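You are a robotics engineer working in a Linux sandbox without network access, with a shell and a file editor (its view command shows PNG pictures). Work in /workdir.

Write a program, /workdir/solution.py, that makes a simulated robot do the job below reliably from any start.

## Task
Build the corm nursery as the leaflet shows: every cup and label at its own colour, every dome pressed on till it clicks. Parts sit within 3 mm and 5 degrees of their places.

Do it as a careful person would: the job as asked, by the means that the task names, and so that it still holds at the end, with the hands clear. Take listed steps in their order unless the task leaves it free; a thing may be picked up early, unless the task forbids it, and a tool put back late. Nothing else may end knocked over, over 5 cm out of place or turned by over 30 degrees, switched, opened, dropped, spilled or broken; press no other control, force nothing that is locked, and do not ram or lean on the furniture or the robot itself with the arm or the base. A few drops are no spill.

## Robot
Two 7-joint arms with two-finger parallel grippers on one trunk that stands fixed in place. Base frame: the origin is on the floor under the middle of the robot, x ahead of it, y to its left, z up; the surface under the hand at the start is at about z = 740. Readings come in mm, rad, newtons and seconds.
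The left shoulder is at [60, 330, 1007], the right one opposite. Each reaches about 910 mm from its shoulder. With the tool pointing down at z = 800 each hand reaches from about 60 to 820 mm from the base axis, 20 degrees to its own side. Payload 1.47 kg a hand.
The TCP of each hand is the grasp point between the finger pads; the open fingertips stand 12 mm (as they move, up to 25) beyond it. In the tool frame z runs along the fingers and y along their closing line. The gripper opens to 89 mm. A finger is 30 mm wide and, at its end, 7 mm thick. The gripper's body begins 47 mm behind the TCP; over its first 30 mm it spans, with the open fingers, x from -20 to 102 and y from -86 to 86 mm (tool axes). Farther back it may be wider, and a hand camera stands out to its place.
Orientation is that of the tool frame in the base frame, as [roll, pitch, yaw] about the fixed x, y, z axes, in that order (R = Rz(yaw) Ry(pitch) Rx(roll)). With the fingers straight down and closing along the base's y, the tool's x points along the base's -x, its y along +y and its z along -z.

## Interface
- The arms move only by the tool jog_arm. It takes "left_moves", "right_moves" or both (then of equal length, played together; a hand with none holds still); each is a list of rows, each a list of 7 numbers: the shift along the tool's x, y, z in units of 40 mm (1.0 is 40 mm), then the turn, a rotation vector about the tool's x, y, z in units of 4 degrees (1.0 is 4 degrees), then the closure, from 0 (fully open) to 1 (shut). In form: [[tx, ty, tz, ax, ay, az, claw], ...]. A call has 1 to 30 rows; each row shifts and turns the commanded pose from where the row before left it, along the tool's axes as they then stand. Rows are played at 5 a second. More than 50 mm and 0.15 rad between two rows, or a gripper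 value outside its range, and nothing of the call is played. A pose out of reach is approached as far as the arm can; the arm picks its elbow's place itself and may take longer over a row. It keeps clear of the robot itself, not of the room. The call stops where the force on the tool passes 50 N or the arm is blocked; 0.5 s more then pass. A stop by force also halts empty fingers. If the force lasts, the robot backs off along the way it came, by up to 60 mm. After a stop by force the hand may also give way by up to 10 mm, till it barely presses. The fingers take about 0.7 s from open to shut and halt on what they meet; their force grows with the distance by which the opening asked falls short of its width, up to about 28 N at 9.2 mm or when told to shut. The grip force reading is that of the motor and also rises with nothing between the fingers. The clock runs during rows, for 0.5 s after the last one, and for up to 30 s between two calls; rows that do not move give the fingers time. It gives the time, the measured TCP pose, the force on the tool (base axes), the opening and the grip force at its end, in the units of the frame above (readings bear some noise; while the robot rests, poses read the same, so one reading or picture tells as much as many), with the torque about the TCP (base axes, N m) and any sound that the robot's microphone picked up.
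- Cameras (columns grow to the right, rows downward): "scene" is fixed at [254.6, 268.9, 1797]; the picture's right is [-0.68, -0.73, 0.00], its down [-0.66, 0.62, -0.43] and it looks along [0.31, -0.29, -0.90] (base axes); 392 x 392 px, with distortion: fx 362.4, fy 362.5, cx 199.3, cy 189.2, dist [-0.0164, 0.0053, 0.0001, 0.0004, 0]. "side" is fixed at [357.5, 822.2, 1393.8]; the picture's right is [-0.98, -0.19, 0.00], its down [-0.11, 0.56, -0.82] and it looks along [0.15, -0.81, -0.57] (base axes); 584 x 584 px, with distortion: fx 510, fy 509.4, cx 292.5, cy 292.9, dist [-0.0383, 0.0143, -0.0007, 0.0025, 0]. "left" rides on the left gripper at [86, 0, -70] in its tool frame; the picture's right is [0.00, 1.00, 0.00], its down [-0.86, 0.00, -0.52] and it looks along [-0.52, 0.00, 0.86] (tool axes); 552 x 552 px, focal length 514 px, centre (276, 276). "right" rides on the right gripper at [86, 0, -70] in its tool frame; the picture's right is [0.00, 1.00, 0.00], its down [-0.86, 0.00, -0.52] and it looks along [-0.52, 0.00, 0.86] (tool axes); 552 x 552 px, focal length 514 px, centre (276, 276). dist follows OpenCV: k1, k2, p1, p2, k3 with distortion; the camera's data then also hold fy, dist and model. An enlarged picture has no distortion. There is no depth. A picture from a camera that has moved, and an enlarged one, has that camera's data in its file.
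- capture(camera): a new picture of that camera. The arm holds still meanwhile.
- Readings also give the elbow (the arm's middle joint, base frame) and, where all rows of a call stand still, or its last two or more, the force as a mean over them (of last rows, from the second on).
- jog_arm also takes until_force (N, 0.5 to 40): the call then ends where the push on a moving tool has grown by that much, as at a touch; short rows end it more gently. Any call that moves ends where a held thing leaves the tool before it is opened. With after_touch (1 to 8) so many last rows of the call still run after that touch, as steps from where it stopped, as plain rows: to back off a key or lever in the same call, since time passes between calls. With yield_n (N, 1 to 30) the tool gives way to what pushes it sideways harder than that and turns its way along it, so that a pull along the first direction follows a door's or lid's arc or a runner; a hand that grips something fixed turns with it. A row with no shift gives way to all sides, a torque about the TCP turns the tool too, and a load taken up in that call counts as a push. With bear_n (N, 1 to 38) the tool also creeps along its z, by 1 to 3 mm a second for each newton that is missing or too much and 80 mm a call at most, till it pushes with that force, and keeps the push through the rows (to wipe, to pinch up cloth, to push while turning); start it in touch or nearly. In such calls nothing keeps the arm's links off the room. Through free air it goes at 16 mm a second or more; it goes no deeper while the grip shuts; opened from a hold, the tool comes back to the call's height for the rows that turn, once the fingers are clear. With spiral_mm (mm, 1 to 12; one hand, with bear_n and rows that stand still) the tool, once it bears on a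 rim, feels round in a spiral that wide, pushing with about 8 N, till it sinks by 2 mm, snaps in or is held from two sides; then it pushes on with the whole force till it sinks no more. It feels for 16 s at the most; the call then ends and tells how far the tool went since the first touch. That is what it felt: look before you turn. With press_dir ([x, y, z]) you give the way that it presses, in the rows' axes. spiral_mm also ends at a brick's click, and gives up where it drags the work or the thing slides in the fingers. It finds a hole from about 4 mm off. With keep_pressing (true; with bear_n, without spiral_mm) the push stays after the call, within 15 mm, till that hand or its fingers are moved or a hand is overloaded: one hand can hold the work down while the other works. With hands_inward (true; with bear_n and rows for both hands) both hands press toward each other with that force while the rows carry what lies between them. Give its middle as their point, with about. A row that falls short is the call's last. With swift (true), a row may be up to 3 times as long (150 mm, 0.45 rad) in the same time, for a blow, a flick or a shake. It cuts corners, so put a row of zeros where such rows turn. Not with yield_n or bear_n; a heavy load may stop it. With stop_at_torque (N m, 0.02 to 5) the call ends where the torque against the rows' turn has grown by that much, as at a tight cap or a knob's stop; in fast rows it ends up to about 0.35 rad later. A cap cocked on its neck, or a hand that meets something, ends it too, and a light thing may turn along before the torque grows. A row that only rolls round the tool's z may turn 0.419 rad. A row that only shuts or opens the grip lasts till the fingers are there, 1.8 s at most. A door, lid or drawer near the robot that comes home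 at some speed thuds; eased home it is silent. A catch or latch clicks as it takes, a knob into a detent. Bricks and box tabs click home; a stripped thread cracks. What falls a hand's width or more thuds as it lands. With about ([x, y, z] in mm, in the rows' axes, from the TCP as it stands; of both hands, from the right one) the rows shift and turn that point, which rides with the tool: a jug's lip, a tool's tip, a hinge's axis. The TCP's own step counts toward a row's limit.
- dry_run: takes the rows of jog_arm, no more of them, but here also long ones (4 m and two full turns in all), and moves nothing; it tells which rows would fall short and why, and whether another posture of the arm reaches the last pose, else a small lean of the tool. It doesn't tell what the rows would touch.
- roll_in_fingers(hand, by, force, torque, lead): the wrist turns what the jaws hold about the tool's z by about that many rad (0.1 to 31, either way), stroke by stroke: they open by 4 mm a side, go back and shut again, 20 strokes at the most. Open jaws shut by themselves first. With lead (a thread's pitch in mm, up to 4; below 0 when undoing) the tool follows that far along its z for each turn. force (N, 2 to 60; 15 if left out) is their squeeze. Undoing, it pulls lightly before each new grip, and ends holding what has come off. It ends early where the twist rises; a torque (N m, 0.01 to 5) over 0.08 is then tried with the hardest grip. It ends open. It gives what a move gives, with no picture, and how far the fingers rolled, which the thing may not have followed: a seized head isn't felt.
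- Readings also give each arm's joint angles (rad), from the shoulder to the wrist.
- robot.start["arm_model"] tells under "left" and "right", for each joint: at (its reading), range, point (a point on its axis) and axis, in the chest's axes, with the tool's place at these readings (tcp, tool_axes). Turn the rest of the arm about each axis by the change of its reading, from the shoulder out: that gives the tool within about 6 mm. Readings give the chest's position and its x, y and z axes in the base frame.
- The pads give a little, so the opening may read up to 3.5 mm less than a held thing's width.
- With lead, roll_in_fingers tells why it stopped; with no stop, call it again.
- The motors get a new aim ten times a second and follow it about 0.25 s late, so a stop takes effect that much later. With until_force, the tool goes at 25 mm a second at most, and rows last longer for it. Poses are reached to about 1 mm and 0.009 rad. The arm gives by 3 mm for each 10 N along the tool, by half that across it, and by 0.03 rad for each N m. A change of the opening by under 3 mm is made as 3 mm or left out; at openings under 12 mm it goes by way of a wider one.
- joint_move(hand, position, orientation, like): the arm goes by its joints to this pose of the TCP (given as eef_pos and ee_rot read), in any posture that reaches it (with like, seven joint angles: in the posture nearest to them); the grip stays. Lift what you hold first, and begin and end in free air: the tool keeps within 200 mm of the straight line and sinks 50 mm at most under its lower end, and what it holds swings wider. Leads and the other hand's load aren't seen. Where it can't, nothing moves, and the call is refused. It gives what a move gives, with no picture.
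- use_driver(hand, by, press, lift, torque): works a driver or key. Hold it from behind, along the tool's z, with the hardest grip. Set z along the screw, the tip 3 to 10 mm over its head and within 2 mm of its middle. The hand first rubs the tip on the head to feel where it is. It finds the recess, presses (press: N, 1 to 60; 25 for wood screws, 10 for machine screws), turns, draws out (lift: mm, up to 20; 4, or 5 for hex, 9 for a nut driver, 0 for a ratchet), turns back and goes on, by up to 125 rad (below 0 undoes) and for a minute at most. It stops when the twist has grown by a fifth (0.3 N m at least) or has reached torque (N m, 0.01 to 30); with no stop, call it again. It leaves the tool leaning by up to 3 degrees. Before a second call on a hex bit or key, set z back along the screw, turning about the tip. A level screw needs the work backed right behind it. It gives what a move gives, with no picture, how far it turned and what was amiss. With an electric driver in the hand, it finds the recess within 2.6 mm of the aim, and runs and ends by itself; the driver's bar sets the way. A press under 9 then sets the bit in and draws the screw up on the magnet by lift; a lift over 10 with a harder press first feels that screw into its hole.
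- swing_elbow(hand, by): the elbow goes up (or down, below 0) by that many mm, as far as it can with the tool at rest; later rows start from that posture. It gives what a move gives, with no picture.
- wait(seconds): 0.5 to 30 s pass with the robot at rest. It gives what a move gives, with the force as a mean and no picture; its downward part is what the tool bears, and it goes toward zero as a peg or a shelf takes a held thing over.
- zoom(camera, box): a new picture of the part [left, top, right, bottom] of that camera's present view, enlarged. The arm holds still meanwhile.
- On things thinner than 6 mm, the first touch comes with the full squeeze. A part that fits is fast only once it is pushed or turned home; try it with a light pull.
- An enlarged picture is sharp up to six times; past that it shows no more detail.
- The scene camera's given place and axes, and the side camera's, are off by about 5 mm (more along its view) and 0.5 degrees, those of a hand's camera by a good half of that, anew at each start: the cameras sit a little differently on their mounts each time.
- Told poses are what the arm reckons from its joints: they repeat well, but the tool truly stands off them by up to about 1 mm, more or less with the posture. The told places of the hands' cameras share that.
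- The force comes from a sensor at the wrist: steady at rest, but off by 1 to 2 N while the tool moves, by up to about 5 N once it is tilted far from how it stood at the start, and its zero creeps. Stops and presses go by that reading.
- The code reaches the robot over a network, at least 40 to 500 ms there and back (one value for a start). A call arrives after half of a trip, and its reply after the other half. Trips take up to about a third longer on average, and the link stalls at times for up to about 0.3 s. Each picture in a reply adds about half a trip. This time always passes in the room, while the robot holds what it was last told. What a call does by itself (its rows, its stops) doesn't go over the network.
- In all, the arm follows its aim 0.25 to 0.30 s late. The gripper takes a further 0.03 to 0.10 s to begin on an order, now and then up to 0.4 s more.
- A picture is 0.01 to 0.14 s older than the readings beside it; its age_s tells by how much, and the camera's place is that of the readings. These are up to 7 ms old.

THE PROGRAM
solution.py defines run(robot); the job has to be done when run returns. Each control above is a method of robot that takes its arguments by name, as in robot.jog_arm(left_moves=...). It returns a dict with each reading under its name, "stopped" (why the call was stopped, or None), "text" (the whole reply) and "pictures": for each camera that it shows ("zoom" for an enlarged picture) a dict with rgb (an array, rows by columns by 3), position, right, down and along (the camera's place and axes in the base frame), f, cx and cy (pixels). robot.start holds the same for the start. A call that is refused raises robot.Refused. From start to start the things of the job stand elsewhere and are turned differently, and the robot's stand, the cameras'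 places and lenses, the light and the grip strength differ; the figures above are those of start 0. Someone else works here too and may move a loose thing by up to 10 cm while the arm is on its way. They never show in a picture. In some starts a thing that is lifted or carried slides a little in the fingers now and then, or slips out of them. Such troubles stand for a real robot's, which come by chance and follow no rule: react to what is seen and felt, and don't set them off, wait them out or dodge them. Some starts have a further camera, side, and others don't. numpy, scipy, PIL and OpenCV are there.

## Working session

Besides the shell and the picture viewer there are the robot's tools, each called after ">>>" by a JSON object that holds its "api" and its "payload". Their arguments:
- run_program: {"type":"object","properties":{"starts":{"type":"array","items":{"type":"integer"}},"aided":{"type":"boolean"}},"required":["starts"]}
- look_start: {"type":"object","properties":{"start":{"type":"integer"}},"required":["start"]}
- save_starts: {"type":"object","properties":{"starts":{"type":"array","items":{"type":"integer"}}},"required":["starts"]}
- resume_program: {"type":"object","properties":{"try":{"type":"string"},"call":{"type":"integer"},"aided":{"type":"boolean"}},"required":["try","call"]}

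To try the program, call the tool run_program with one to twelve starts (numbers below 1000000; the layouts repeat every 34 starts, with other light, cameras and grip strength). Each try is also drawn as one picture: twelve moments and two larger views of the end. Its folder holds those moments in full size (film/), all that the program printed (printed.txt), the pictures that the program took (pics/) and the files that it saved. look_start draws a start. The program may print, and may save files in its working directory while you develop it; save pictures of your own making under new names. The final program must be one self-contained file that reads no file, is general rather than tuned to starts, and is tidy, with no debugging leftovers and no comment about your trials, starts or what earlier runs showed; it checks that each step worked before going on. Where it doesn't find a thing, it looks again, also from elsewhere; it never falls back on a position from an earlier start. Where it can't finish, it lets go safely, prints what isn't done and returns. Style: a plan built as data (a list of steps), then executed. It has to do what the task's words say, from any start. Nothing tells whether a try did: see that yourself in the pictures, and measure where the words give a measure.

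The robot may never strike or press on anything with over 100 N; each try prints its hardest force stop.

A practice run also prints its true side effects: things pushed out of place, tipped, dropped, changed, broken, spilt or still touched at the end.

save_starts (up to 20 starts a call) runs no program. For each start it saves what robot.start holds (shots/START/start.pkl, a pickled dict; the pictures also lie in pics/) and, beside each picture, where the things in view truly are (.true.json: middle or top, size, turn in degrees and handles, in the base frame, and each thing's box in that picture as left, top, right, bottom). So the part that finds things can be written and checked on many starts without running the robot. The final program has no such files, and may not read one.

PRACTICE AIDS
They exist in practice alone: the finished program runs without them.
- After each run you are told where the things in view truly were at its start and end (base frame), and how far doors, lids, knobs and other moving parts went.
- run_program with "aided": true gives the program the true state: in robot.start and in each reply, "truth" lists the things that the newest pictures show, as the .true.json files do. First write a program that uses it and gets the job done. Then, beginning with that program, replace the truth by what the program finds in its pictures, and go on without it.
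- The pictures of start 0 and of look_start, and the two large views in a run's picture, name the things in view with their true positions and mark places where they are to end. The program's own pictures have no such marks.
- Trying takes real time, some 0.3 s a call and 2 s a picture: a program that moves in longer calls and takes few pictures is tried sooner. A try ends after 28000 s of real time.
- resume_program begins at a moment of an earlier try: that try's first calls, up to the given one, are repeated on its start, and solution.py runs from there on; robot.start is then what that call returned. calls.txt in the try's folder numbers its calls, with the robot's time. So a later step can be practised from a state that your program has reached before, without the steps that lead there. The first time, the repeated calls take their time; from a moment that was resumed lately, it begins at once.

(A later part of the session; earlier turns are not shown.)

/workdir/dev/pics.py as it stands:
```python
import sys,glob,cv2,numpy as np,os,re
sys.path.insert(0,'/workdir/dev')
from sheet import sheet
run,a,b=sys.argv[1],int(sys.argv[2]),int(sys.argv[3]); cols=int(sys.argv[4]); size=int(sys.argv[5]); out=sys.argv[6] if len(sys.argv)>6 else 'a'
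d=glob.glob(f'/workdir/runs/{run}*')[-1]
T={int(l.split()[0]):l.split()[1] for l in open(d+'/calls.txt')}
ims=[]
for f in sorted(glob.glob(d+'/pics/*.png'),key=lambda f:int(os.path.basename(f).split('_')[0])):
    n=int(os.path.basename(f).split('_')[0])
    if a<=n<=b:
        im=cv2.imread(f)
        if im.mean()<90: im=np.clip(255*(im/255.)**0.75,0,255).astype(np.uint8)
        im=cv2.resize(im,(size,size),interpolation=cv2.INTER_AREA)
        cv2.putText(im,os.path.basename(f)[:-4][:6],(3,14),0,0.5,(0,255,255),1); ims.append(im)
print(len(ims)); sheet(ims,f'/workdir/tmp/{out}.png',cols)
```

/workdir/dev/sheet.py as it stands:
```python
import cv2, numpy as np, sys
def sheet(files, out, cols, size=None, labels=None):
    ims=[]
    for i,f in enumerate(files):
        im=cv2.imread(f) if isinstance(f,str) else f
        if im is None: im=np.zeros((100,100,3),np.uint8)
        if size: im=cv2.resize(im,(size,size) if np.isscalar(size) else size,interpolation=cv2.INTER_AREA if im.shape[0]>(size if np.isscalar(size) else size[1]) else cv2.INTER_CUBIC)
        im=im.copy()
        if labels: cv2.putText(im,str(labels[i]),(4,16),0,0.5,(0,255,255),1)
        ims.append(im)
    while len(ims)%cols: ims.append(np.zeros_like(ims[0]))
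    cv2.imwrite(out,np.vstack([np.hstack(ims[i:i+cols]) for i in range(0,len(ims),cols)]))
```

```bash
cd /workdir && ls runs/049_start110/pics/*.png | xargs -n1 basename | sort -n | tr '\n' ' ' | sed 's/.png//g; s/_left/L/g; s/_right/R/g'; echo; awk '$4=="capture"{printf "%s@%d ",$1,$2}' runs/049_start110/calls.txt
```

```text
000L 000R 000_scene 000_side 010L 015L 020L 025L 034R 038R 043R 048R 053R 056R 058R 061R 070L 073L 075L 078L 087R 093R 104R 107R 113R 123R 126R 132R 142R 144R 150R 161R 169L 171L 173L 175L 178L 183L 193L 195L 201L 211L 220R 225R 235R 244L 249L 259L 261L 267L 276L 278L 284L 294L 296L 301L 311L 318R 324R 334R 336R 342R 351R 353R 359R 368R 370R 375R 385R 387R 392R 402R 410L 415L 425L 438L 454L 471L 488L 505L 523L 540L 546L 556L 572L 576L 580L 584L 591R 595R 599R 603R 611L 613L 615L 617L 619L 621L 623L 625L 638L 657L 678L 699L 719L 739L 769L 773L 777L 781L 788R 792R 796R 800R 808L 810L 812L 814L 816L 818L 820L 822L 824L 826L 828L 830L 838R 840R 843R 845R 852L 854L 856L 858L 866R 871R 877R 893R 898R 909R 923R 928R 941L 946L 950L 954L 961R 965R 969R 973R 980L 982L 984L 986L 993R 995R 997R 1000R 1002R 1013L 1017L 1021L 1025L 1032R 1036R 1040R 1044R 1052L 1054L 1056L 1058L 1065R 1067R 1069R 1071R 1073R 1083L 1087L 1092L 1096L 1103R 1107R 1111R 1115R 1122L 1124L 1126L 1128L 1136R 1138R 1140R 1142R 1145R 1156L 1160L 1164L 1168L 1175R 1179R 1183R 1187R 1194L 1196L 1198L 1200L 1208R 1210R 1213R 1215R 1217R 1227L 1231L 1235L 1239L 1246R 1250R 1254R 1258R 1265L 1267L 1269L 1272L 1280R 1282R 1284R 1286R 1295L 1305L 1309L 1313L 1317L 1324R 1328R 1332R 1336R 1344L 1346L 1348L 1350L 1358R 1360R 1362R 1364R 1366R 1371R 1382L 1386L 1390L 1394L 1402R 1406R 1410R 1414R 1421L 1423L 1425L 1427L 1435R 1437R 1439R 1441R 1443R 1449R 1466R 
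8@14 12@20 16@25 20@31 27@42 31@47 35@53 39@59 43@68 45@71 47@75 49@79 56@92 58@96 60@99 62@103 69@130 74@141 83@156 85@161 90@171 99@186 101@191 106@202 115@217 117@224 122@235 131@250 138@264 140@268 142@273 144@277 146@281 151@290 160@305 162@309 167@319 176@337 184@352 189@361 198@378 206@395 211@407 220@424 222@430 227@440 236@458 238@462 243@472 252@489 254@494 259@504 268@523 275@536 280@547 290@563 292@569 297@579 306@595 308@600 313@610 322@625 324@629 329@640 338@656 340@661 345@671 354@687 362@703 367@712 376@729 388@757 404@794 420@830 436@866 452@902 469@940 486@980 491@990 501@1008 516@1037 520@1042 524@1047 528@1051 535@1063 539@1069 543@1074 547@1079 554@1098 556@1102 558@1107 560@1111 562@1117 564@1121 566@1126 568@1130 580@1159 599@1201 619@1245 639@1290 659@1334 678@1376 707@1437 711@1442 715@1449 719@1453 726@1466 730@1472 734@1479 738@1483 745@1501 747@1505 749@1510 751@1514 753@1519 755@1523 757@1528 759@1532 761@1537 763@1541 765@1545 767@1550 775@1566 777@1570 779@1574 781@1579 788@1620 790@1624 792@1627 794@1631 801@1667 806@1682 812@1698 828@1732 833@1742 843@1762 857@1797 862@1816 875@1837 879@1842 883@1847 887@1852 894@1863 898@1867 902@1874 906@1878 913@1896 915@1901 917@1906 919@1910 926@1925 928@1929 930@1934 932@1938 934@1965 945@1986 949@1991 953@1995 957@2002 964@2013 968@2020 972@2024 976@2030 983@2049 985@2053 987@2058 989@2062 996@2078 998@2083 1000@2087 1002@2091 1004@2119 1014@2137 1018@2144 1022@2148 1026@2155 1033@2166 1037@2171 1041@2176 1045@2181 1052@2199 1054@2203 1056@2208 1058@2212 1066@2228 1068@2233 1070@2237 1072@2241 1074@2269 1085@2289 1089@2294 1093@2299 1097@2305 1104@2316 1108@2321 1112@2327 1116@2333 1123@2352 1125@2357 1127@2361 1129@2365 1137@2382 1139@2386 1141@2391 1143@2395 1145@2423 1155@2441 1159@2447 1163@2452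 1167@2458 1174@2469 1178@2474 1182@2480 1186@2487 1193@2505 1195@2510 1197@2514 1199@2518 1207@2536 1209@2541 1211@2545 1213@2549 1222@2586 1232@2603 1236@2608 1240@2613 1244@2619 1251@2631 1255@2637 1259@2643 1263@2648 1270@2666 1272@2670 1274@2675 1276@2679 1284@2698 1286@2703 1288@2707 1290@2711 1292@2737 1297@2752 1308@2770 1312@2776 1316@2780 1320@2785 1327@2797 1331@2804 1335@2808 1339@2813 1346@2831 1348@2836 1350@2841 1352@2845 1360@2861 1362@2866 1364@2870 1366@2874 1368@2902 1374@2920 1390@2955 
```

```bash
cd /workdir && python3 dev/pics.py 049_start108 606 715 4 380 a && python3 dev/pics.py 049_start108 1004 1166 5 300 b && python3 dev/pics.py 049_start110 425 572 4 380 c && python3 dev/pics.py 049_start110 611 830 6 260 d; sed -n 555,606p runs/049_start108/calls.txt | tr '\n' ';'
```

```text
17
20
11
34
555 1187.5 s capture;556 1190.2 s jog_arm;557 1193.1 s jog_arm;558 1195.3 s jog_arm;559 1197.6 s jog_arm;560 1199.6 s jog_arm;561 1201.8 s jog_arm;562 1205.0 s jog_arm;563 1208.2 s jog_arm;564 1211.2 s jog_arm;565 1214.2 s jog_arm;566 1216.8 s jog_arm;567 1219.0 s jog_arm;568 1221.3 s jog_arm;569 1222.9 s jog_arm;570 1226.7 s jog_arm;571 1226.9 s capture;572 1229.5 s jog_arm;573 1232.1 s jog_arm;574 1234.5 s jog_arm;575 1236.9 s jog_arm;576 1239.1 s jog_arm;577 1241.1 s jog_arm;578 1244.2 s jog_arm;579 1247.4 s jog_arm;580 1250.4 s jog_arm;581 1253.2 s jog_arm;582 1256.0 s jog_arm;583 1258.8 s jog_arm;584 1261.2 s jog_arm;585 1263.5 s jog_arm;586 1265.9 s jog_arm;587 1268.1 s jog_arm;588 1270.5 s jog_arm;589 1272.1 s jog_arm;590 1275.6 s jog_arm;591 1275.9 s capture;592 1277.8 s jog_arm;593 1279.9 s jog_arm;594 1282.2 s joint_move;595 1284.9 s jog_arm;596 1287.5 s jog_arm;597 1289.9 s jog_arm;598 1292.3 s jog_arm;599 1294.1 s jog_arm;600 1296.3 s jog_arm;601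 1299.1 s joint_move;602 1301.9 s jog_arm;603 1304.0 s jog_arm;604 1306.0 s joint_move;605 1308.0 s jog_arm;606 1308.3 s capture;
```

View /workdir/tmp/a.png

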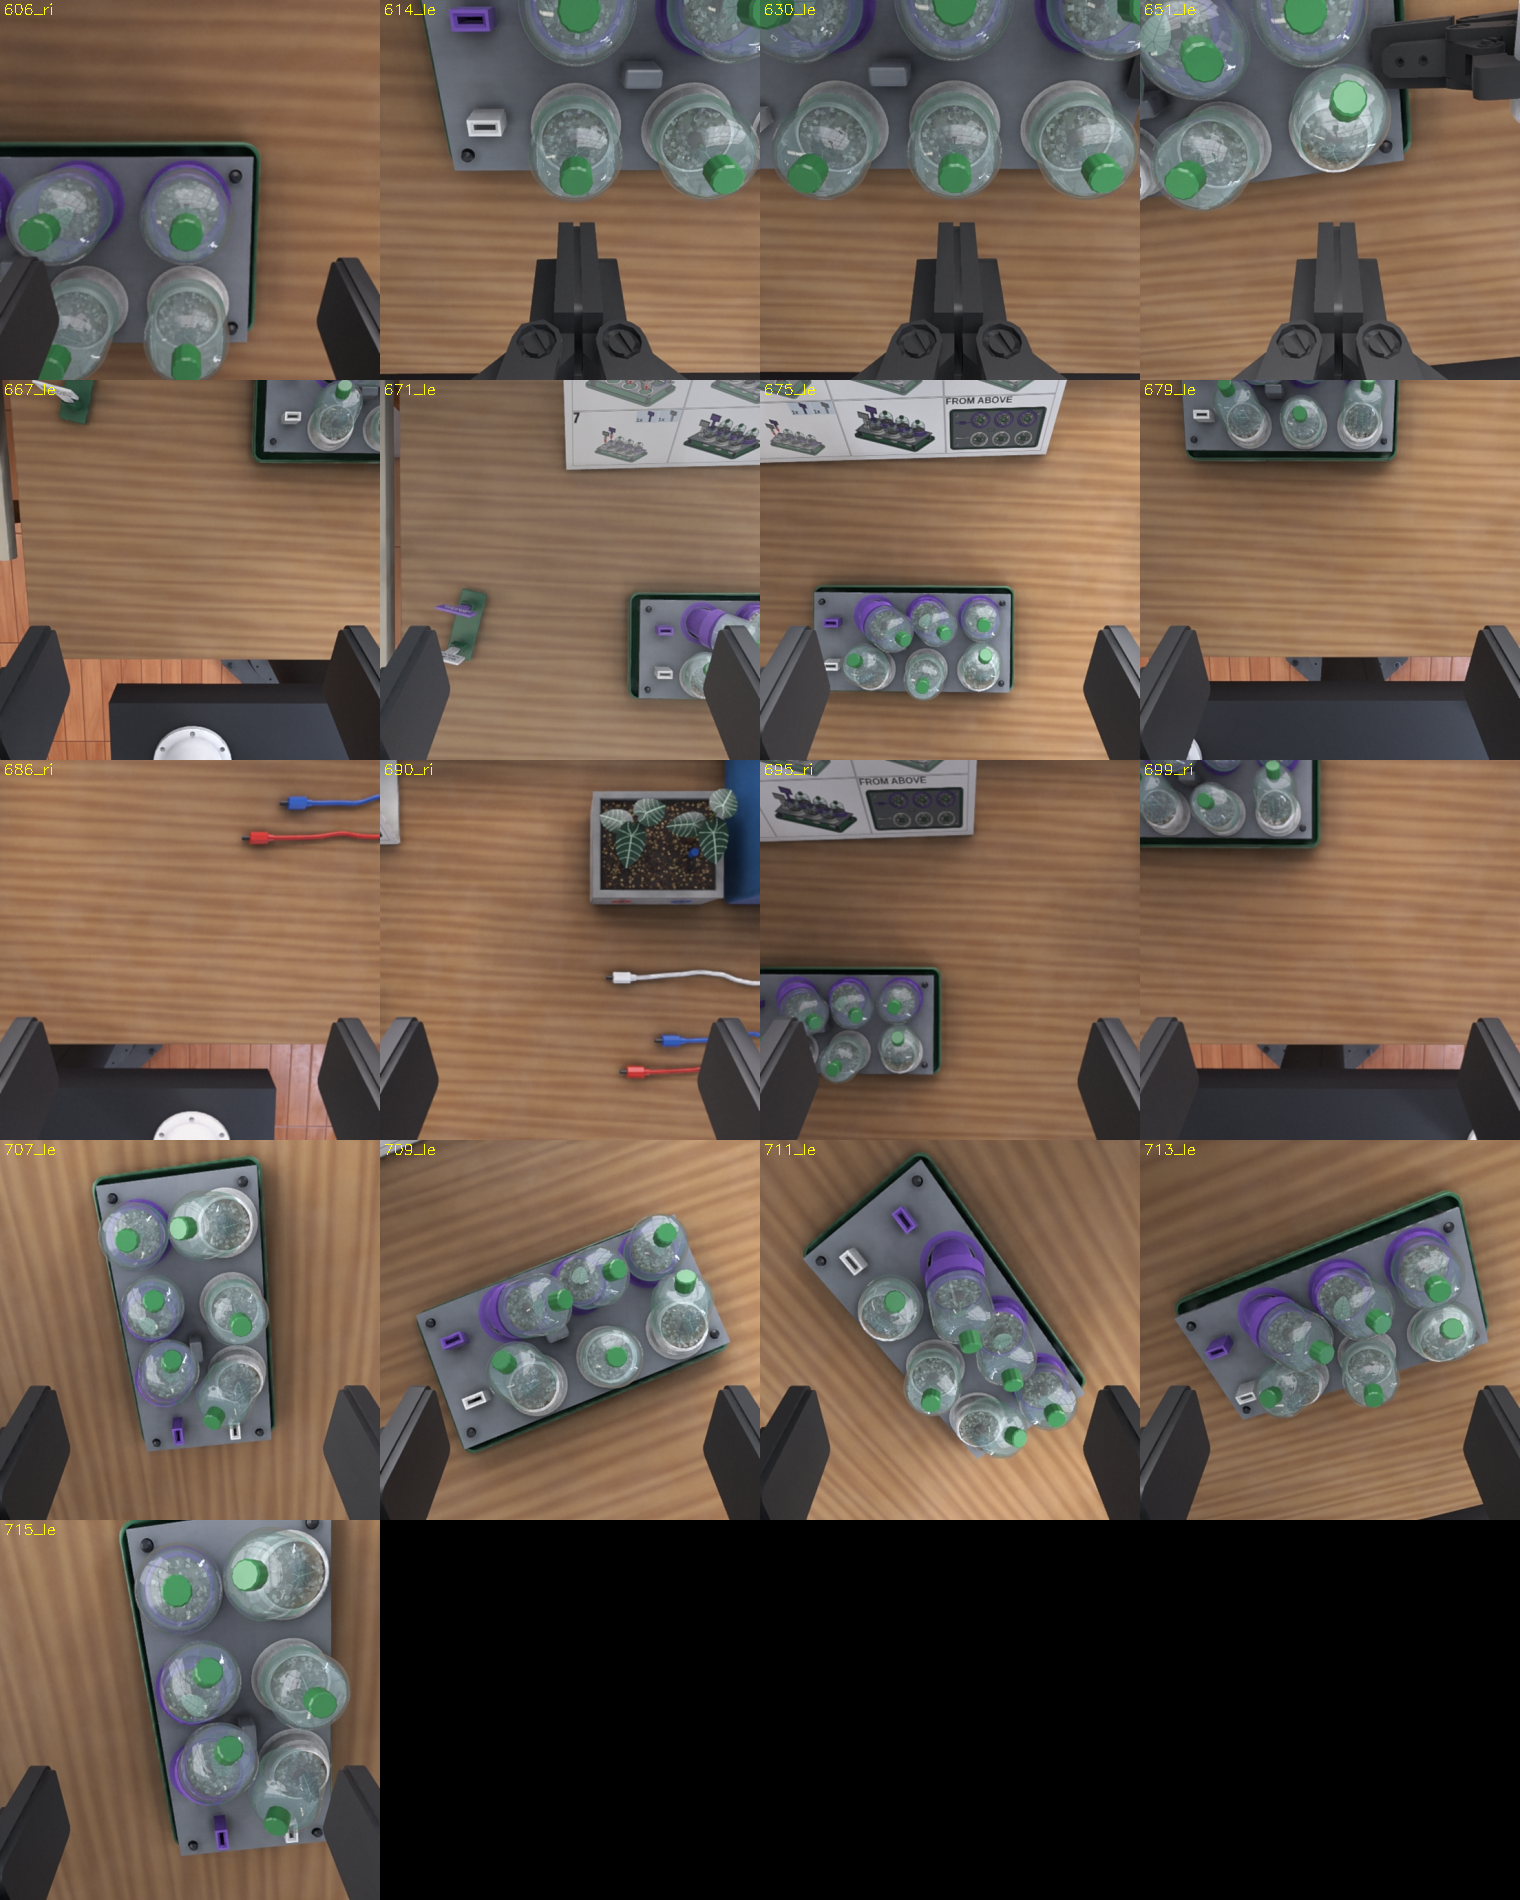

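View /workdir/tmp/b.png

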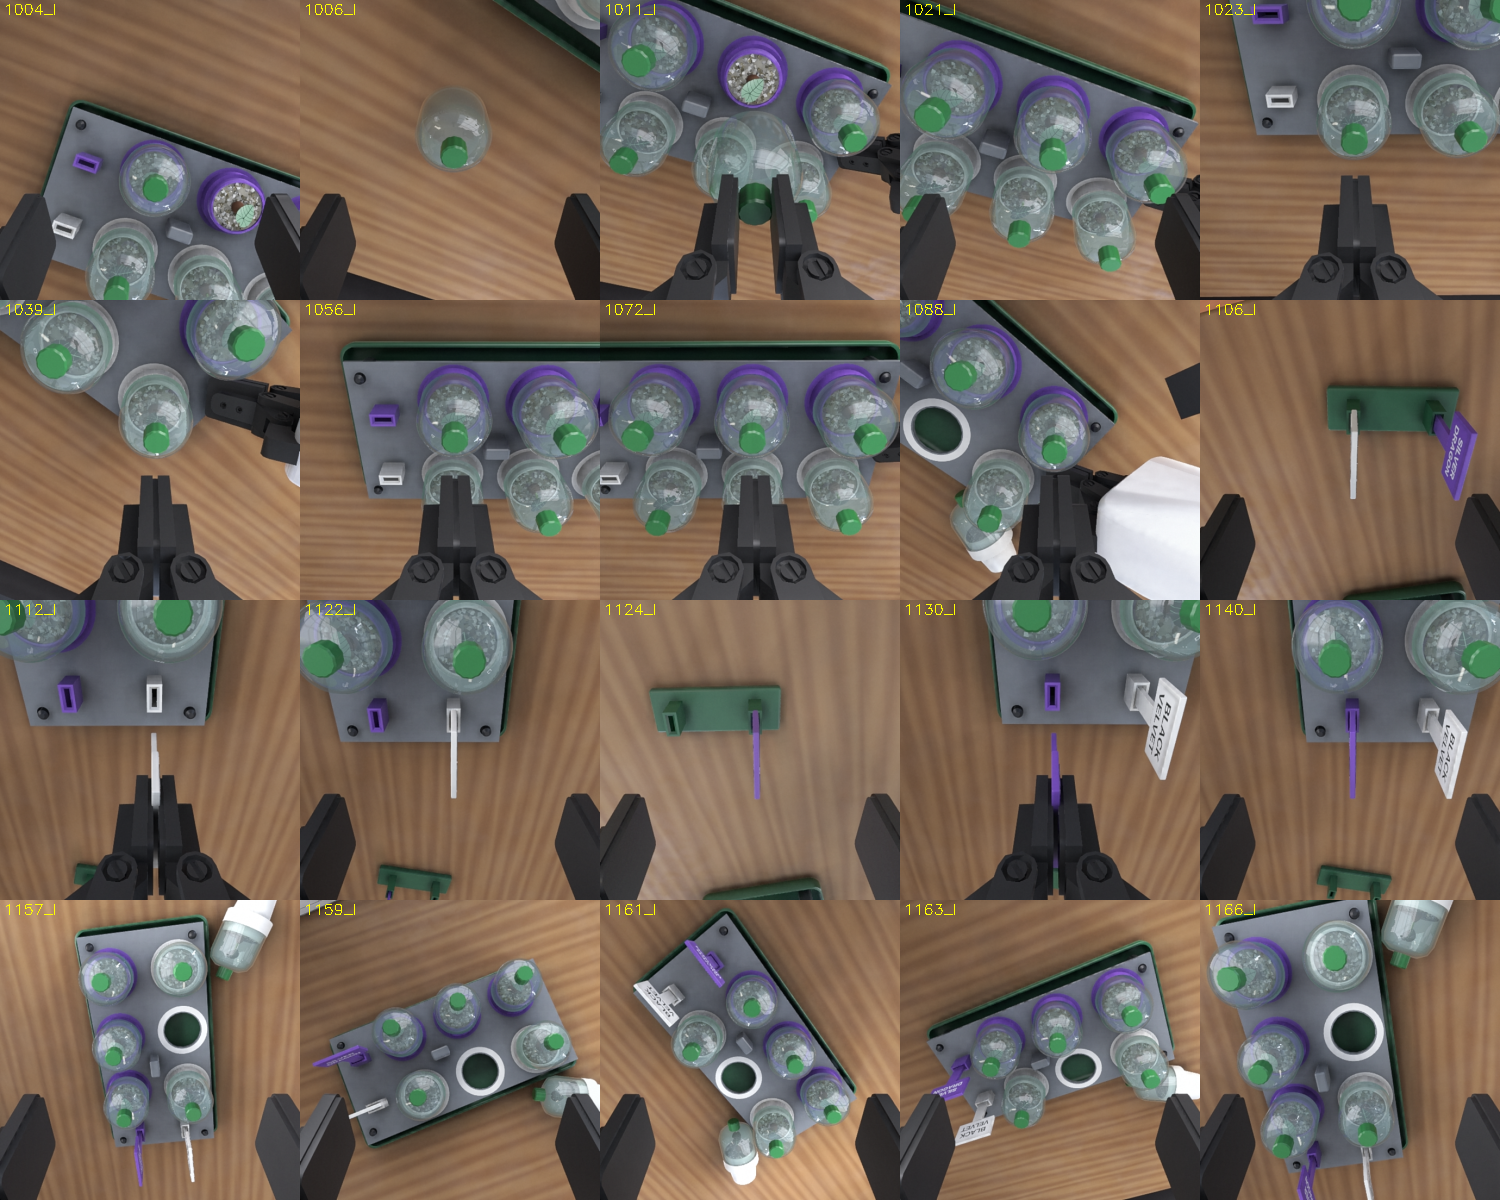

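View /workdir/tmp/c.png

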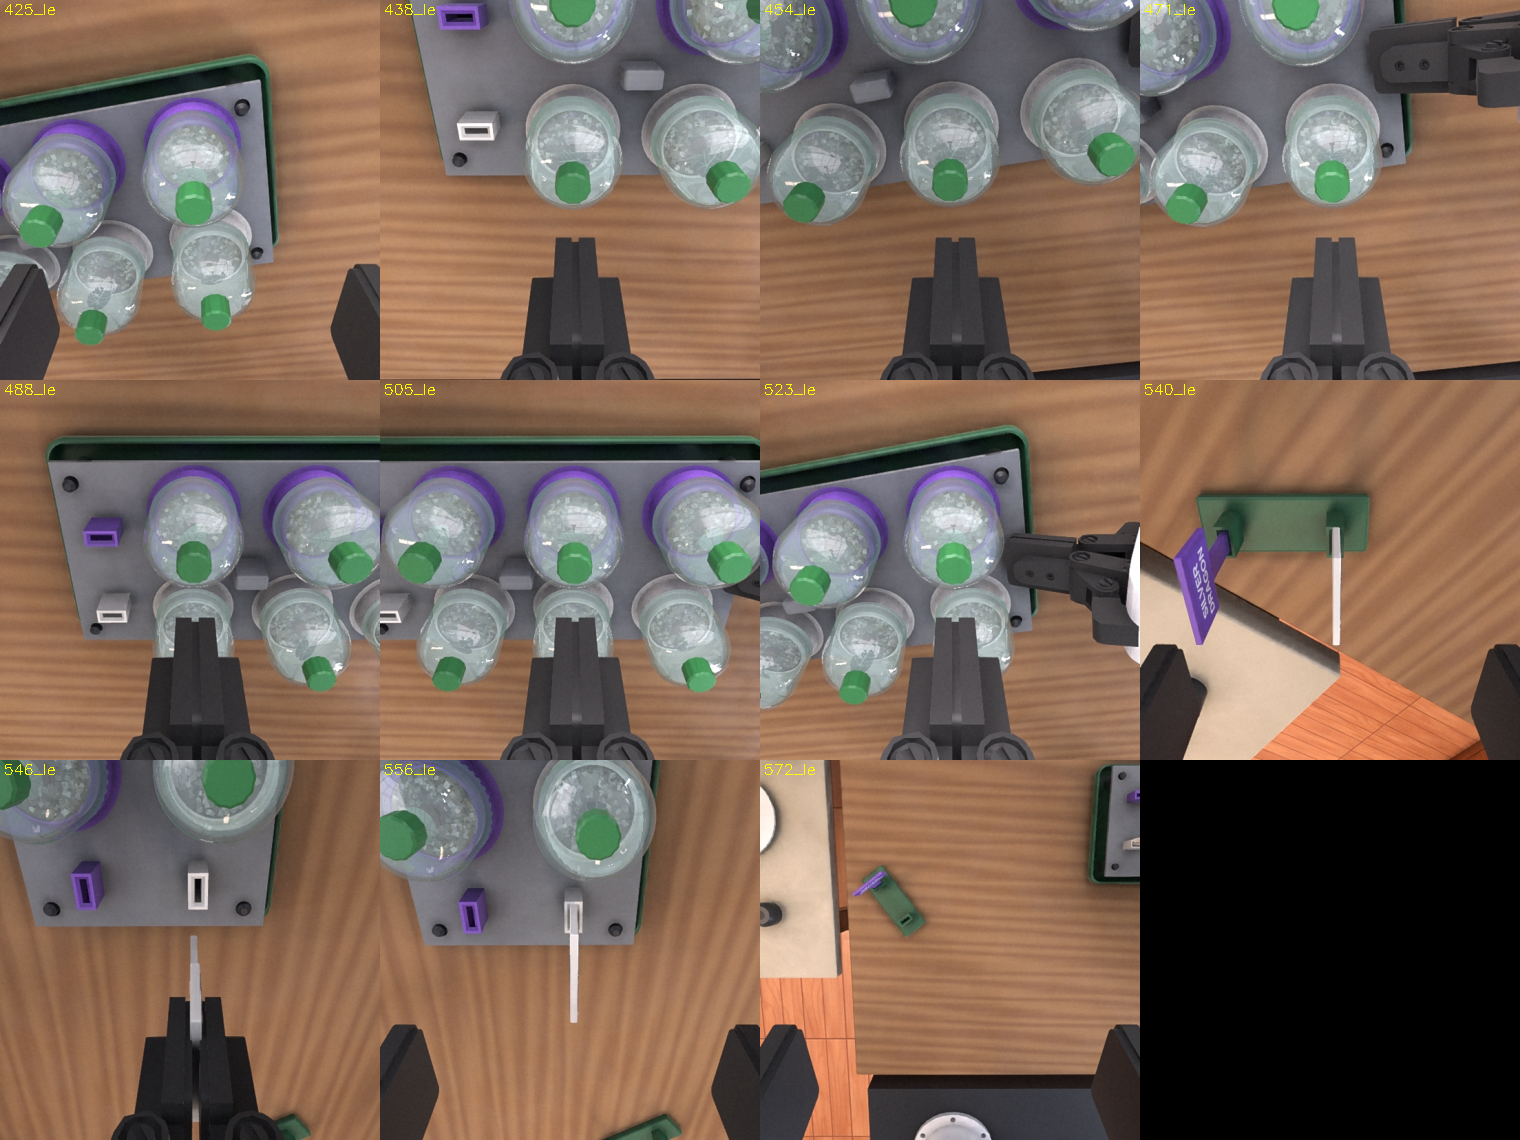

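View /workdir/tmp/d.png

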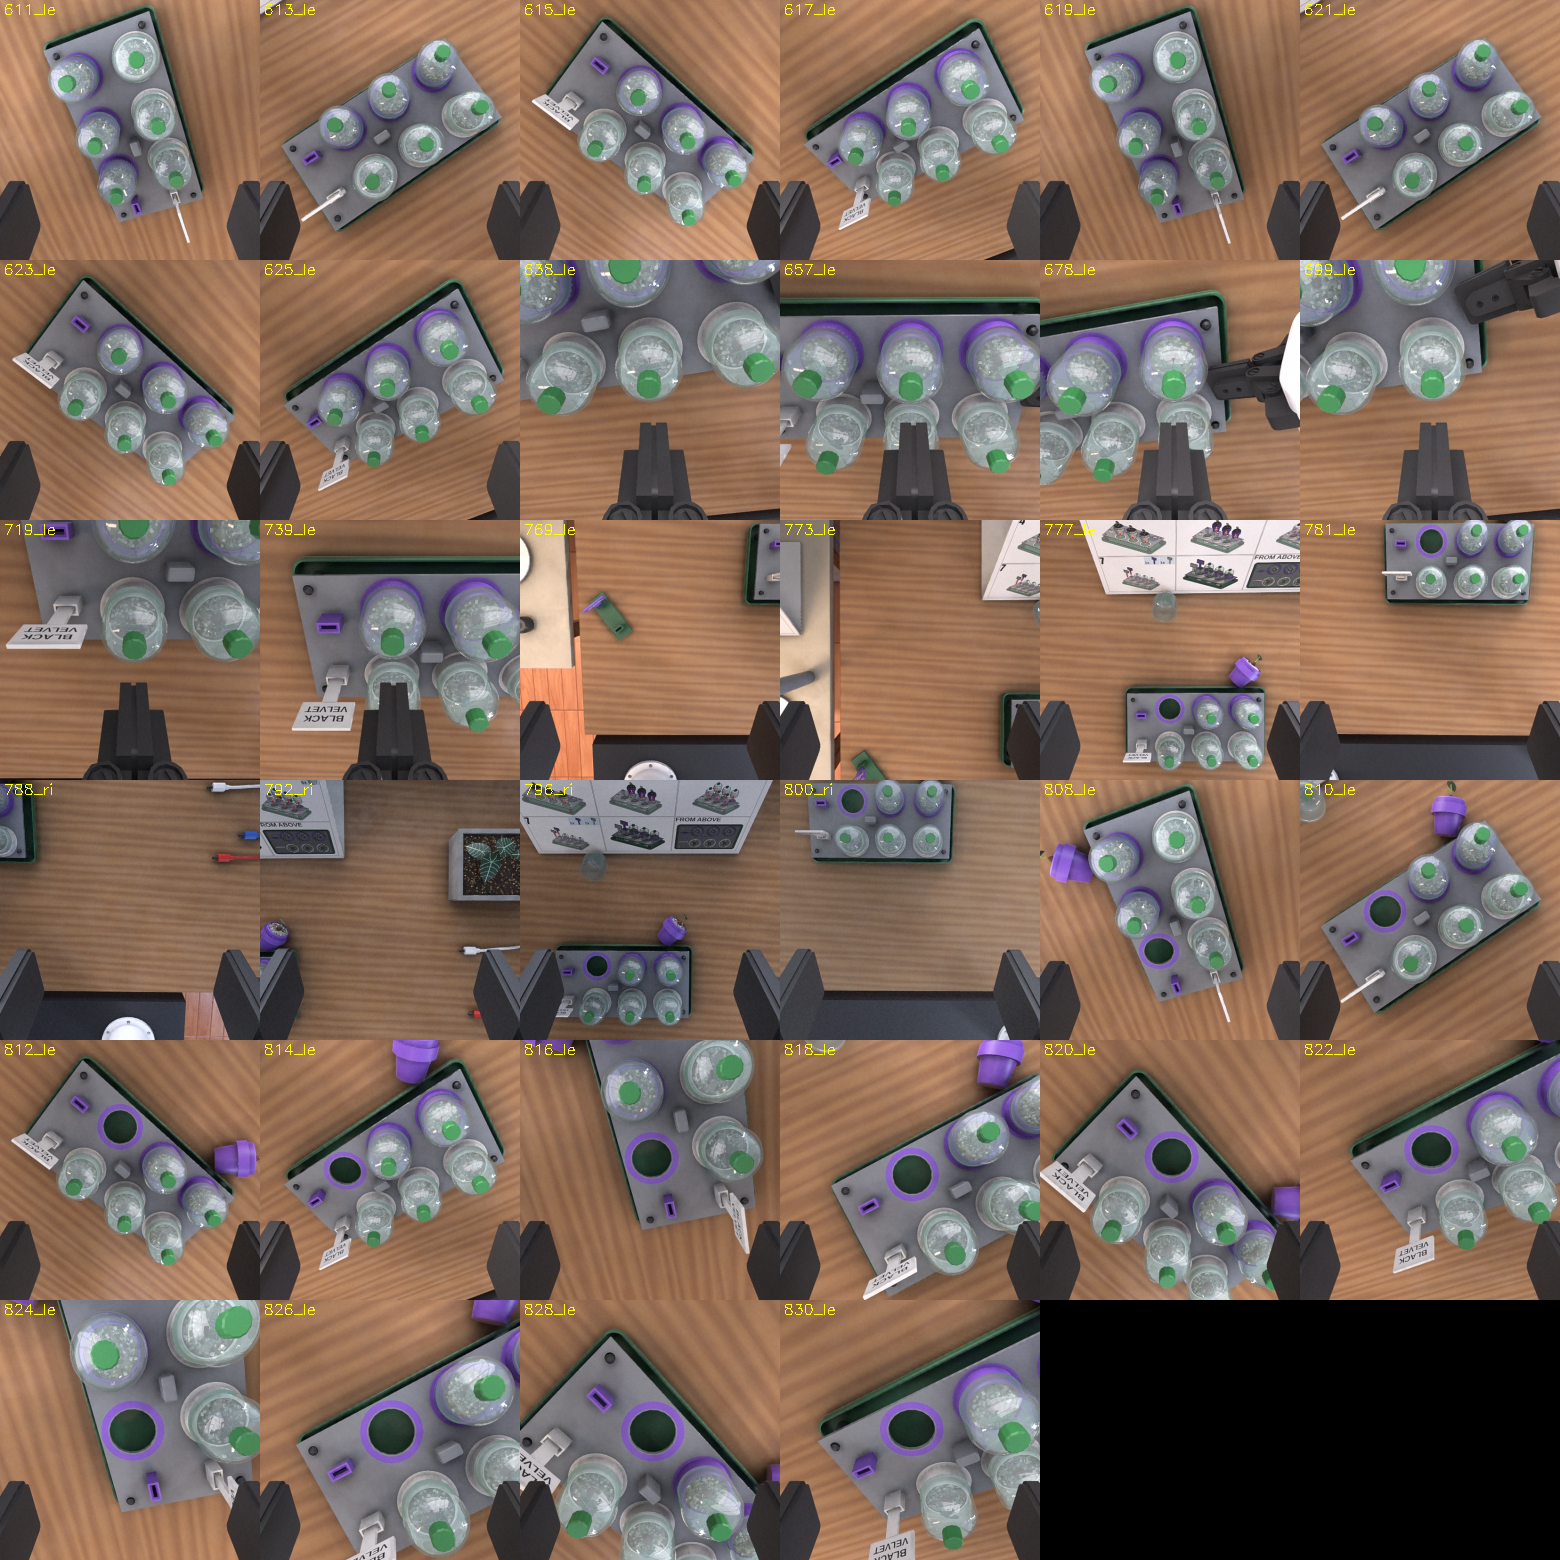

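```bash
cd /workdir; ls -t dev | head -12; ls runs | tail -60 | tr '\n' ' '; echo; diff <(cat src_before_tidy/[a-z]_*.py dev/debug.py) runs/047_start95/solution.py | tail -80
```

```text
pics.py
debug.py
replay.py
exp.py
toss.py
tmp_resume.py
mkresume.py
probe3.py
probe2.py
t31.py
t30.py
t29.py
032_start74 032_start75 032_start76 032_start79 032_start80 032_start81 032_start82 033_start82 034_start75 035_start75 036_start75 037_start75 038_start75 039_start75 040_start75 041_start75 042_start75 042_start76 042_start81 042_start82 043_start83 043_start84 043_start85 043_start86 043_start87 043_start88 043_start89 043_start90 043_start91 043_start92 043_start93 043_start94 044_start93 045_start93 046_start35 046_start40 046_start44 046_start51 046_start54 046_start71 047_start95 047_start96 047_start97 047_start98 048_start100 048_start101 048_start102 048_start103 048_start104 048_start105 048_start106 048_start99 049_start107 049_start108 049_start109 049_start110 049_start111 049_start112 049_start113 049_start114 
>         self.play(self.path(self.aim, self.aim.moved(UP * (5 + GIVE * self.push[2])), 0.8))
862,865c854
<         soil = band(thing, 6, 16, 45)
<         if thing.colour == "purple":
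<             return ramp(rim, 0.3, 0.7) * ramp(view.mean_at(view.shades, soil)[2], 0.4, 0.15)
<         return ramp(rim, 0.3, 0.7) * ramp(view.mean_at(grain, soil), 0.055, 0.095)
---
>         return ramp(rim, 0.3, 0.7) * ramp(view.mean_at(grain, band(thing, 6, 16, 45)), 0.055, 0.095)
1458c1447
<         """Looks closely, from several sides, wherever a missing part may lie, and then at the seats in which it may stick."""
---
>         """Looks closely, from several sides, wherever a missing part may lie."""
1460,1462c1449
<         seats = [self.seat(step).moved(UP * PATCH[kind][0]) for step in self.plan
<                  if (step.kind, step.colour) == (kind, colour) and step not in self.done]
<         for hint in self.hints(self.views, self.backdrops, kind, colour)[:4] + seats[:2]:
---
>         for hint in self.hints(self.views, self.backdrops, kind, colour)[:4]:
2106,2107c2093,2094
< def lean(self, push, step=1.0):
<     _lean(self, push, step); dbg(f"    t{self.reply['t']:.0f} lean {push:.1f} {P(self.tool)} push {self.push.round(1)}")
---
> def lean(self, push):
>     _lean(self, push); dbg(f"    t{self.reply['t']:.0f} lean {push} {P(self.tool)} push {self.push.round(1)}")
2122a2110,2164
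> 
> # ---- experiment: press / release cycles on domes that have clicked
> TRIES = 40
> _plan = build_plan
> def build_plan(): return [s for s in _plan() if s.kind != 'label']
> EXP = dict(n=0, last=None, poses={}, stats=Counter())
> def moved_things(b):
>     r = b.arms[0].robot.capture(camera='scene'); b.arms[0].listen(r)
>     now = [(t['name'], np.array(t['centre'], float), t['yaw']) for t in r['truth'] if 'corm' in t['name'] or 'dome' in t['name']]
>     last, EXP['last'], out = EXP['last'], now, []
>     for name, c, yaw in now if last else ():
>         old = min((o for o in last if o[0] == name), key=lambda o: np.linalg.norm(o[1] - c), default=None)
>         if old is None or (np.linalg.norm(c - old[1]) > 30 and len(now) != len(last)): continue
>         if np.linalg.norm(c - old[1]) > 3 or abs(wrap(yaw - old[2])) > 2.5:
>             out.append((name[:6], b.base.local(c).round().astype(int).tolist(), round(float(np.linalg.norm(c - old[1]))), round(wrap(yaw - old[2]))))
>     return out
> def quick(arm):
>     outward = unit((arm.tool.place - arm.shoulder) * (1, 1, 0))
>     first = arm.aim.moved(arm.push[2] * (GIVE * UP + SPRAWL * outward) + SIDE_GIVE * arm.push * (1, 1, 0))
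>     arm.play([first.moved(UP * 2), first.moved(UP * 22)])
> def release(arm, mode):
>     if mode == 0: arm.ease_off()
>     if mode == 1: quick(arm)
>     if mode == 2: arm.lean(7.0); quick(arm)
> _sign_off = Builder.sign_off
> def sign_off(self, step):
>     presses = [s for s in self.plan if s.action == 'press_home']
>     EXP['last'] = None; moved_things(self)
>     while EXP['n'] < 54 and self.arms[0].reply['t'] < 3600 and self.arms[1].reply['t'] < 3600:
>         n = EXP['n']; EXP['n'] += 1
>         s, mode = presses[n % 6], (n + n // 6) % 3
>         arm, pose = self.choose_presser(s); self.use(arm, helped=True); arm.claw = 1.0
>         pose = self.seat(s).carry(pose)
>         dbg('CYCLE', n, 'dome', n % 6, 'mode', mode)
>         self.travel(arm, pose.moved(UP * 4))
>         arm.lower(PRESSING_GAP + 12, 1.0, 3.0)
>         for push in (8, 18): arm.lean(push)
>         a = moved_things(self)
>         release(arm, mode); arm.play([arm.aim] * 4)
>         c = moved_things(self)
>         self.back_off(arm)
>         EXP['stats'][f'n{mode}'] += 1
>         if a: EXP['stats']['touch'] += 1
>         elif c: EXP['stats'][f'e{mode}'] += 1
>         if a or c:
>             dbg('EVENT', n, 'dome', n % 6, 'mode', mode, 'touch', a, 'release', c)
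>             arm.play([arm.aim] * 15); d = moved_things(self); dbg('   later', d)
>             if any(m[2] > 3 for m in a + c + d): raise Trouble('thrown')
>     dbg('STATS', sorted(EXP['stats'].items()))
>     _sign_off(self, step)
> Builder.sign_off = sign_off
> _print = print
> def print(*a, **k):
>     if k: _print(*a, **k)
>     elif 'thrown' not in str(a): _print(str(a[0])[:90])
```

```bash
cd /workdir && grep -n -A32 "press_home \['dome on white cup 2" runs/048_start103/dbg.txt | cut -c1-200 | head -50; grep -h -B1 -A1 "heard: snap" runs/048_*/dbg.txt | grep "heard: snap" -A1 | grep lean | awk '{print $3}' | sort | uniq -c
```

```text
437:press_home ['dome on white cup 2 pressed till it clicks']
438-  look 72 right (500.9 102.0 917.8 yaw 3.7 lean 0.3) q[0.7 0.6 0.1 1.4 -0.1 1.2 0.7]
439-    fit v72 deck (514.8 62.2 777.0 yaw 163.7 lean 0.0) d [ 0.2 -0.1  0. ] r [ 0.   0.  -0.2] m 0.96
440-    fit v72 dome (507.0 102.4 794.9 yaw 163.7 lean 0.5) d [0.9 0.1 0.9] r [-0.1 -0.5 -0. ] m 0.70
441-    t838 16r unti3.0 (506.2 102.2 874.6 yaw 3.7 lean 0.3) off [ 0.4 -0.   9.2] F [0.1, -0.1, 0.7] op 0.0 ['touch']
442-    t840 7r  (505.6 101.7 874.4 yaw 3.7 lean 0.4) off [0.7 0.6 4.3] F [1.1, 0.3, 5.2] op 0.0 
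443-    t840 lean 8.0 (505.6 101.7 874.4 yaw 3.7 lean 0.4) push [0.7 0.5 5.3]
444-    t843 8r  (505.5 101.8 874.2 yaw 3.7 lean 0.6) off [1.7 1.8 9.5] F [0.5, -0.4, 12.5] op 0.0 
445-    t843 lean 14.0 (505.5 101.8 874.2 yaw 3.7 lean 0.6) push [ 0.1 -0.2 12.6]
446-    t844 6r  (505.5 101.9 874.2 yaw 3.7 lean 1.0) off [ 2.6  2.9 12.8] F [-0.2, -0.3, 15.4] op 0.0 
447-    t844 lean 18.0 (505.5 101.9 874.2 yaw 3.7 lean 1.0) push [-0.6 -0.1 15.5]
448-    t847 7r  (505.4 101.7 873.2 yaw 3.7 lean 1.1) off [ 3.8  3.8 15.8] F [1.0, -0.2, 18.8] op 0.0 ['heard: snap'][0.7 0.6 0.1 1.5 -0.1 1.0 0.7]
449-    t847 lean 22.0 (505.4 101.7 873.2 yaw 3.7 lean 1.1) push [ 0.6  0.  18.9]
450-    t850 12r  (505.4 101.5 873.2 yaw 3.7 lean 0.8) off [ 2.   2.1 10. ] F [1.7, 1.2, 11.0] op 0.0 
451-    t850 lean 9.5 (505.4 101.5 873.2 yaw 3.7 lean 0.8) push [ 1.3  1.4 11.1]
452-    t853 12r  (505.9 101.9 873.3 yaw 3.7 lean 0.3) off [0.9 0.9 6.4] F [-0.8, -0.8, 8.1] op 0.0 
453-    t853 lean 5.2 (505.9 101.9 873.3 yaw 3.7 lean 0.3) push [-1.2 -0.6  8.2]
454-    t855 lean 3.6 (505.9 101.9 873.3 yaw 3.7 lean 0.2) push [-0.1  0.6  4.3]
455-    t858 lean 1.5 (505.9 102.2 873.1 yaw 3.7 lean 0.1) push [-0.7 -0.1  2.7]
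456-    t861 lean 0.6 (505.8 102.1 873.2 yaw 3.7 lean 0.2) push [-0.2  0.   0.1]
457-    t863 lean -1.4 (506.3 103.2 874.3 yaw 3.7 lean 0.2) push [-0.4  0.4 -0.1]
458-press_home ['dome on white cup 3 pressed till it clicks']
459-  look 73 right (433.9 121.3 917.2 yaw 3.7 lean 0.0) q[0.8 0.4 0.1 1.6 -0.1 1.1 0.9]
460-    fit v73 deck (514.8 62.0 777.0 yaw 163.7 lean 0.0) d [ 0.  -0.2  0. ] r [-0.  0. -0.] m 0.99
461-    fit v73 dome (439.7 121.8 795.0 yaw 163.7 lean 0.4) d [ 0.6 -0.1  1. ] r [-0.  -0.4  0. ] m 0.67
462-    t876 16r unti3.0 (438.7 122.8 874.4 yaw 3.7 lean 0.0) off [0.1 0.9 9. ] F [0.0, -0.4, 0.7] op 0.0 ['touch']
463-    t878 7r  (438.2 122.1 874.3 yaw 3.7 lean 0.3) off [0.6 0.7 4.4] F [-0.2, 0.2, 5.4] op 0.0 
464-    t878 lean 8.0 (438.2 122.1 874.3 yaw 3.7 lean 0.3) push [-0.2  0.3  5.5]
465-    t880 8r  (438.3 122.0 874.1 yaw 3.7 lean 0.6) off [2.  2.  9.4] F [-0.4, -0.2, 12.3] op 0.0 
466-    t880 lean 14.0 (438.3 122.0 874.1 yaw 3.7 lean 0.6) push [-0.4 -0.1 12.4]
467-    t882 6r  (438.2 122.2 874.0 yaw 3.7 lean 0.9) off [ 2.9  3.2 12.8] F [-0.5, -0.9, 16.5] op 0.0 
468-    t882 lean 18.0 (438.2 122.2 874.0 yaw 3.7 lean 0.9) push [-0.5 -0.8 16.6]
469-    t884 6r  (437.8 122.2 873.0 yaw 3.7 lean 1.2) off [ 3.6  4.6 15.2] F [1.5, 1.5, 18.3] op 0.0 ['heard: snap'][0.8 0.5 0.1 1.7 -0.1 1.0 0.9]
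      1 (341.5
      1 (342.8
      1 (374.6
      1 (380.9
      1 (385.3
      1 (388.6
      1 (392.0
      1 (410.9
      1 (412.9
      1 (418.2
      1 (420.7
      1 (428.0
      1 (433.3
      1 (437.8
      1 (443.6
      1 (451.2
      1 (456.1
      1 (461.3
      1 (464.9
      1 (480.3
      1 (482.9
      1 (484.0
      1 (484.4
      1 (485.0
      1 (485.6
      1 (492.7
      1 (499.1
      1 (505.0
      1 (505.4
      1 (512.6
      1 (512.9
      1 (515.0
      1 (515.7
      1 (520.3
      1 (526.7
      1 (527.2
      1 (528.5
      1 (551.8
      1 (556.6
      1 (557.9
      1 (559.1
      1 (571.2
      1 (584.3
      1 (587.2
      1 (587.5
      1 (598.4
      1 (599.2
      1 (600.3
     48 22.0
```

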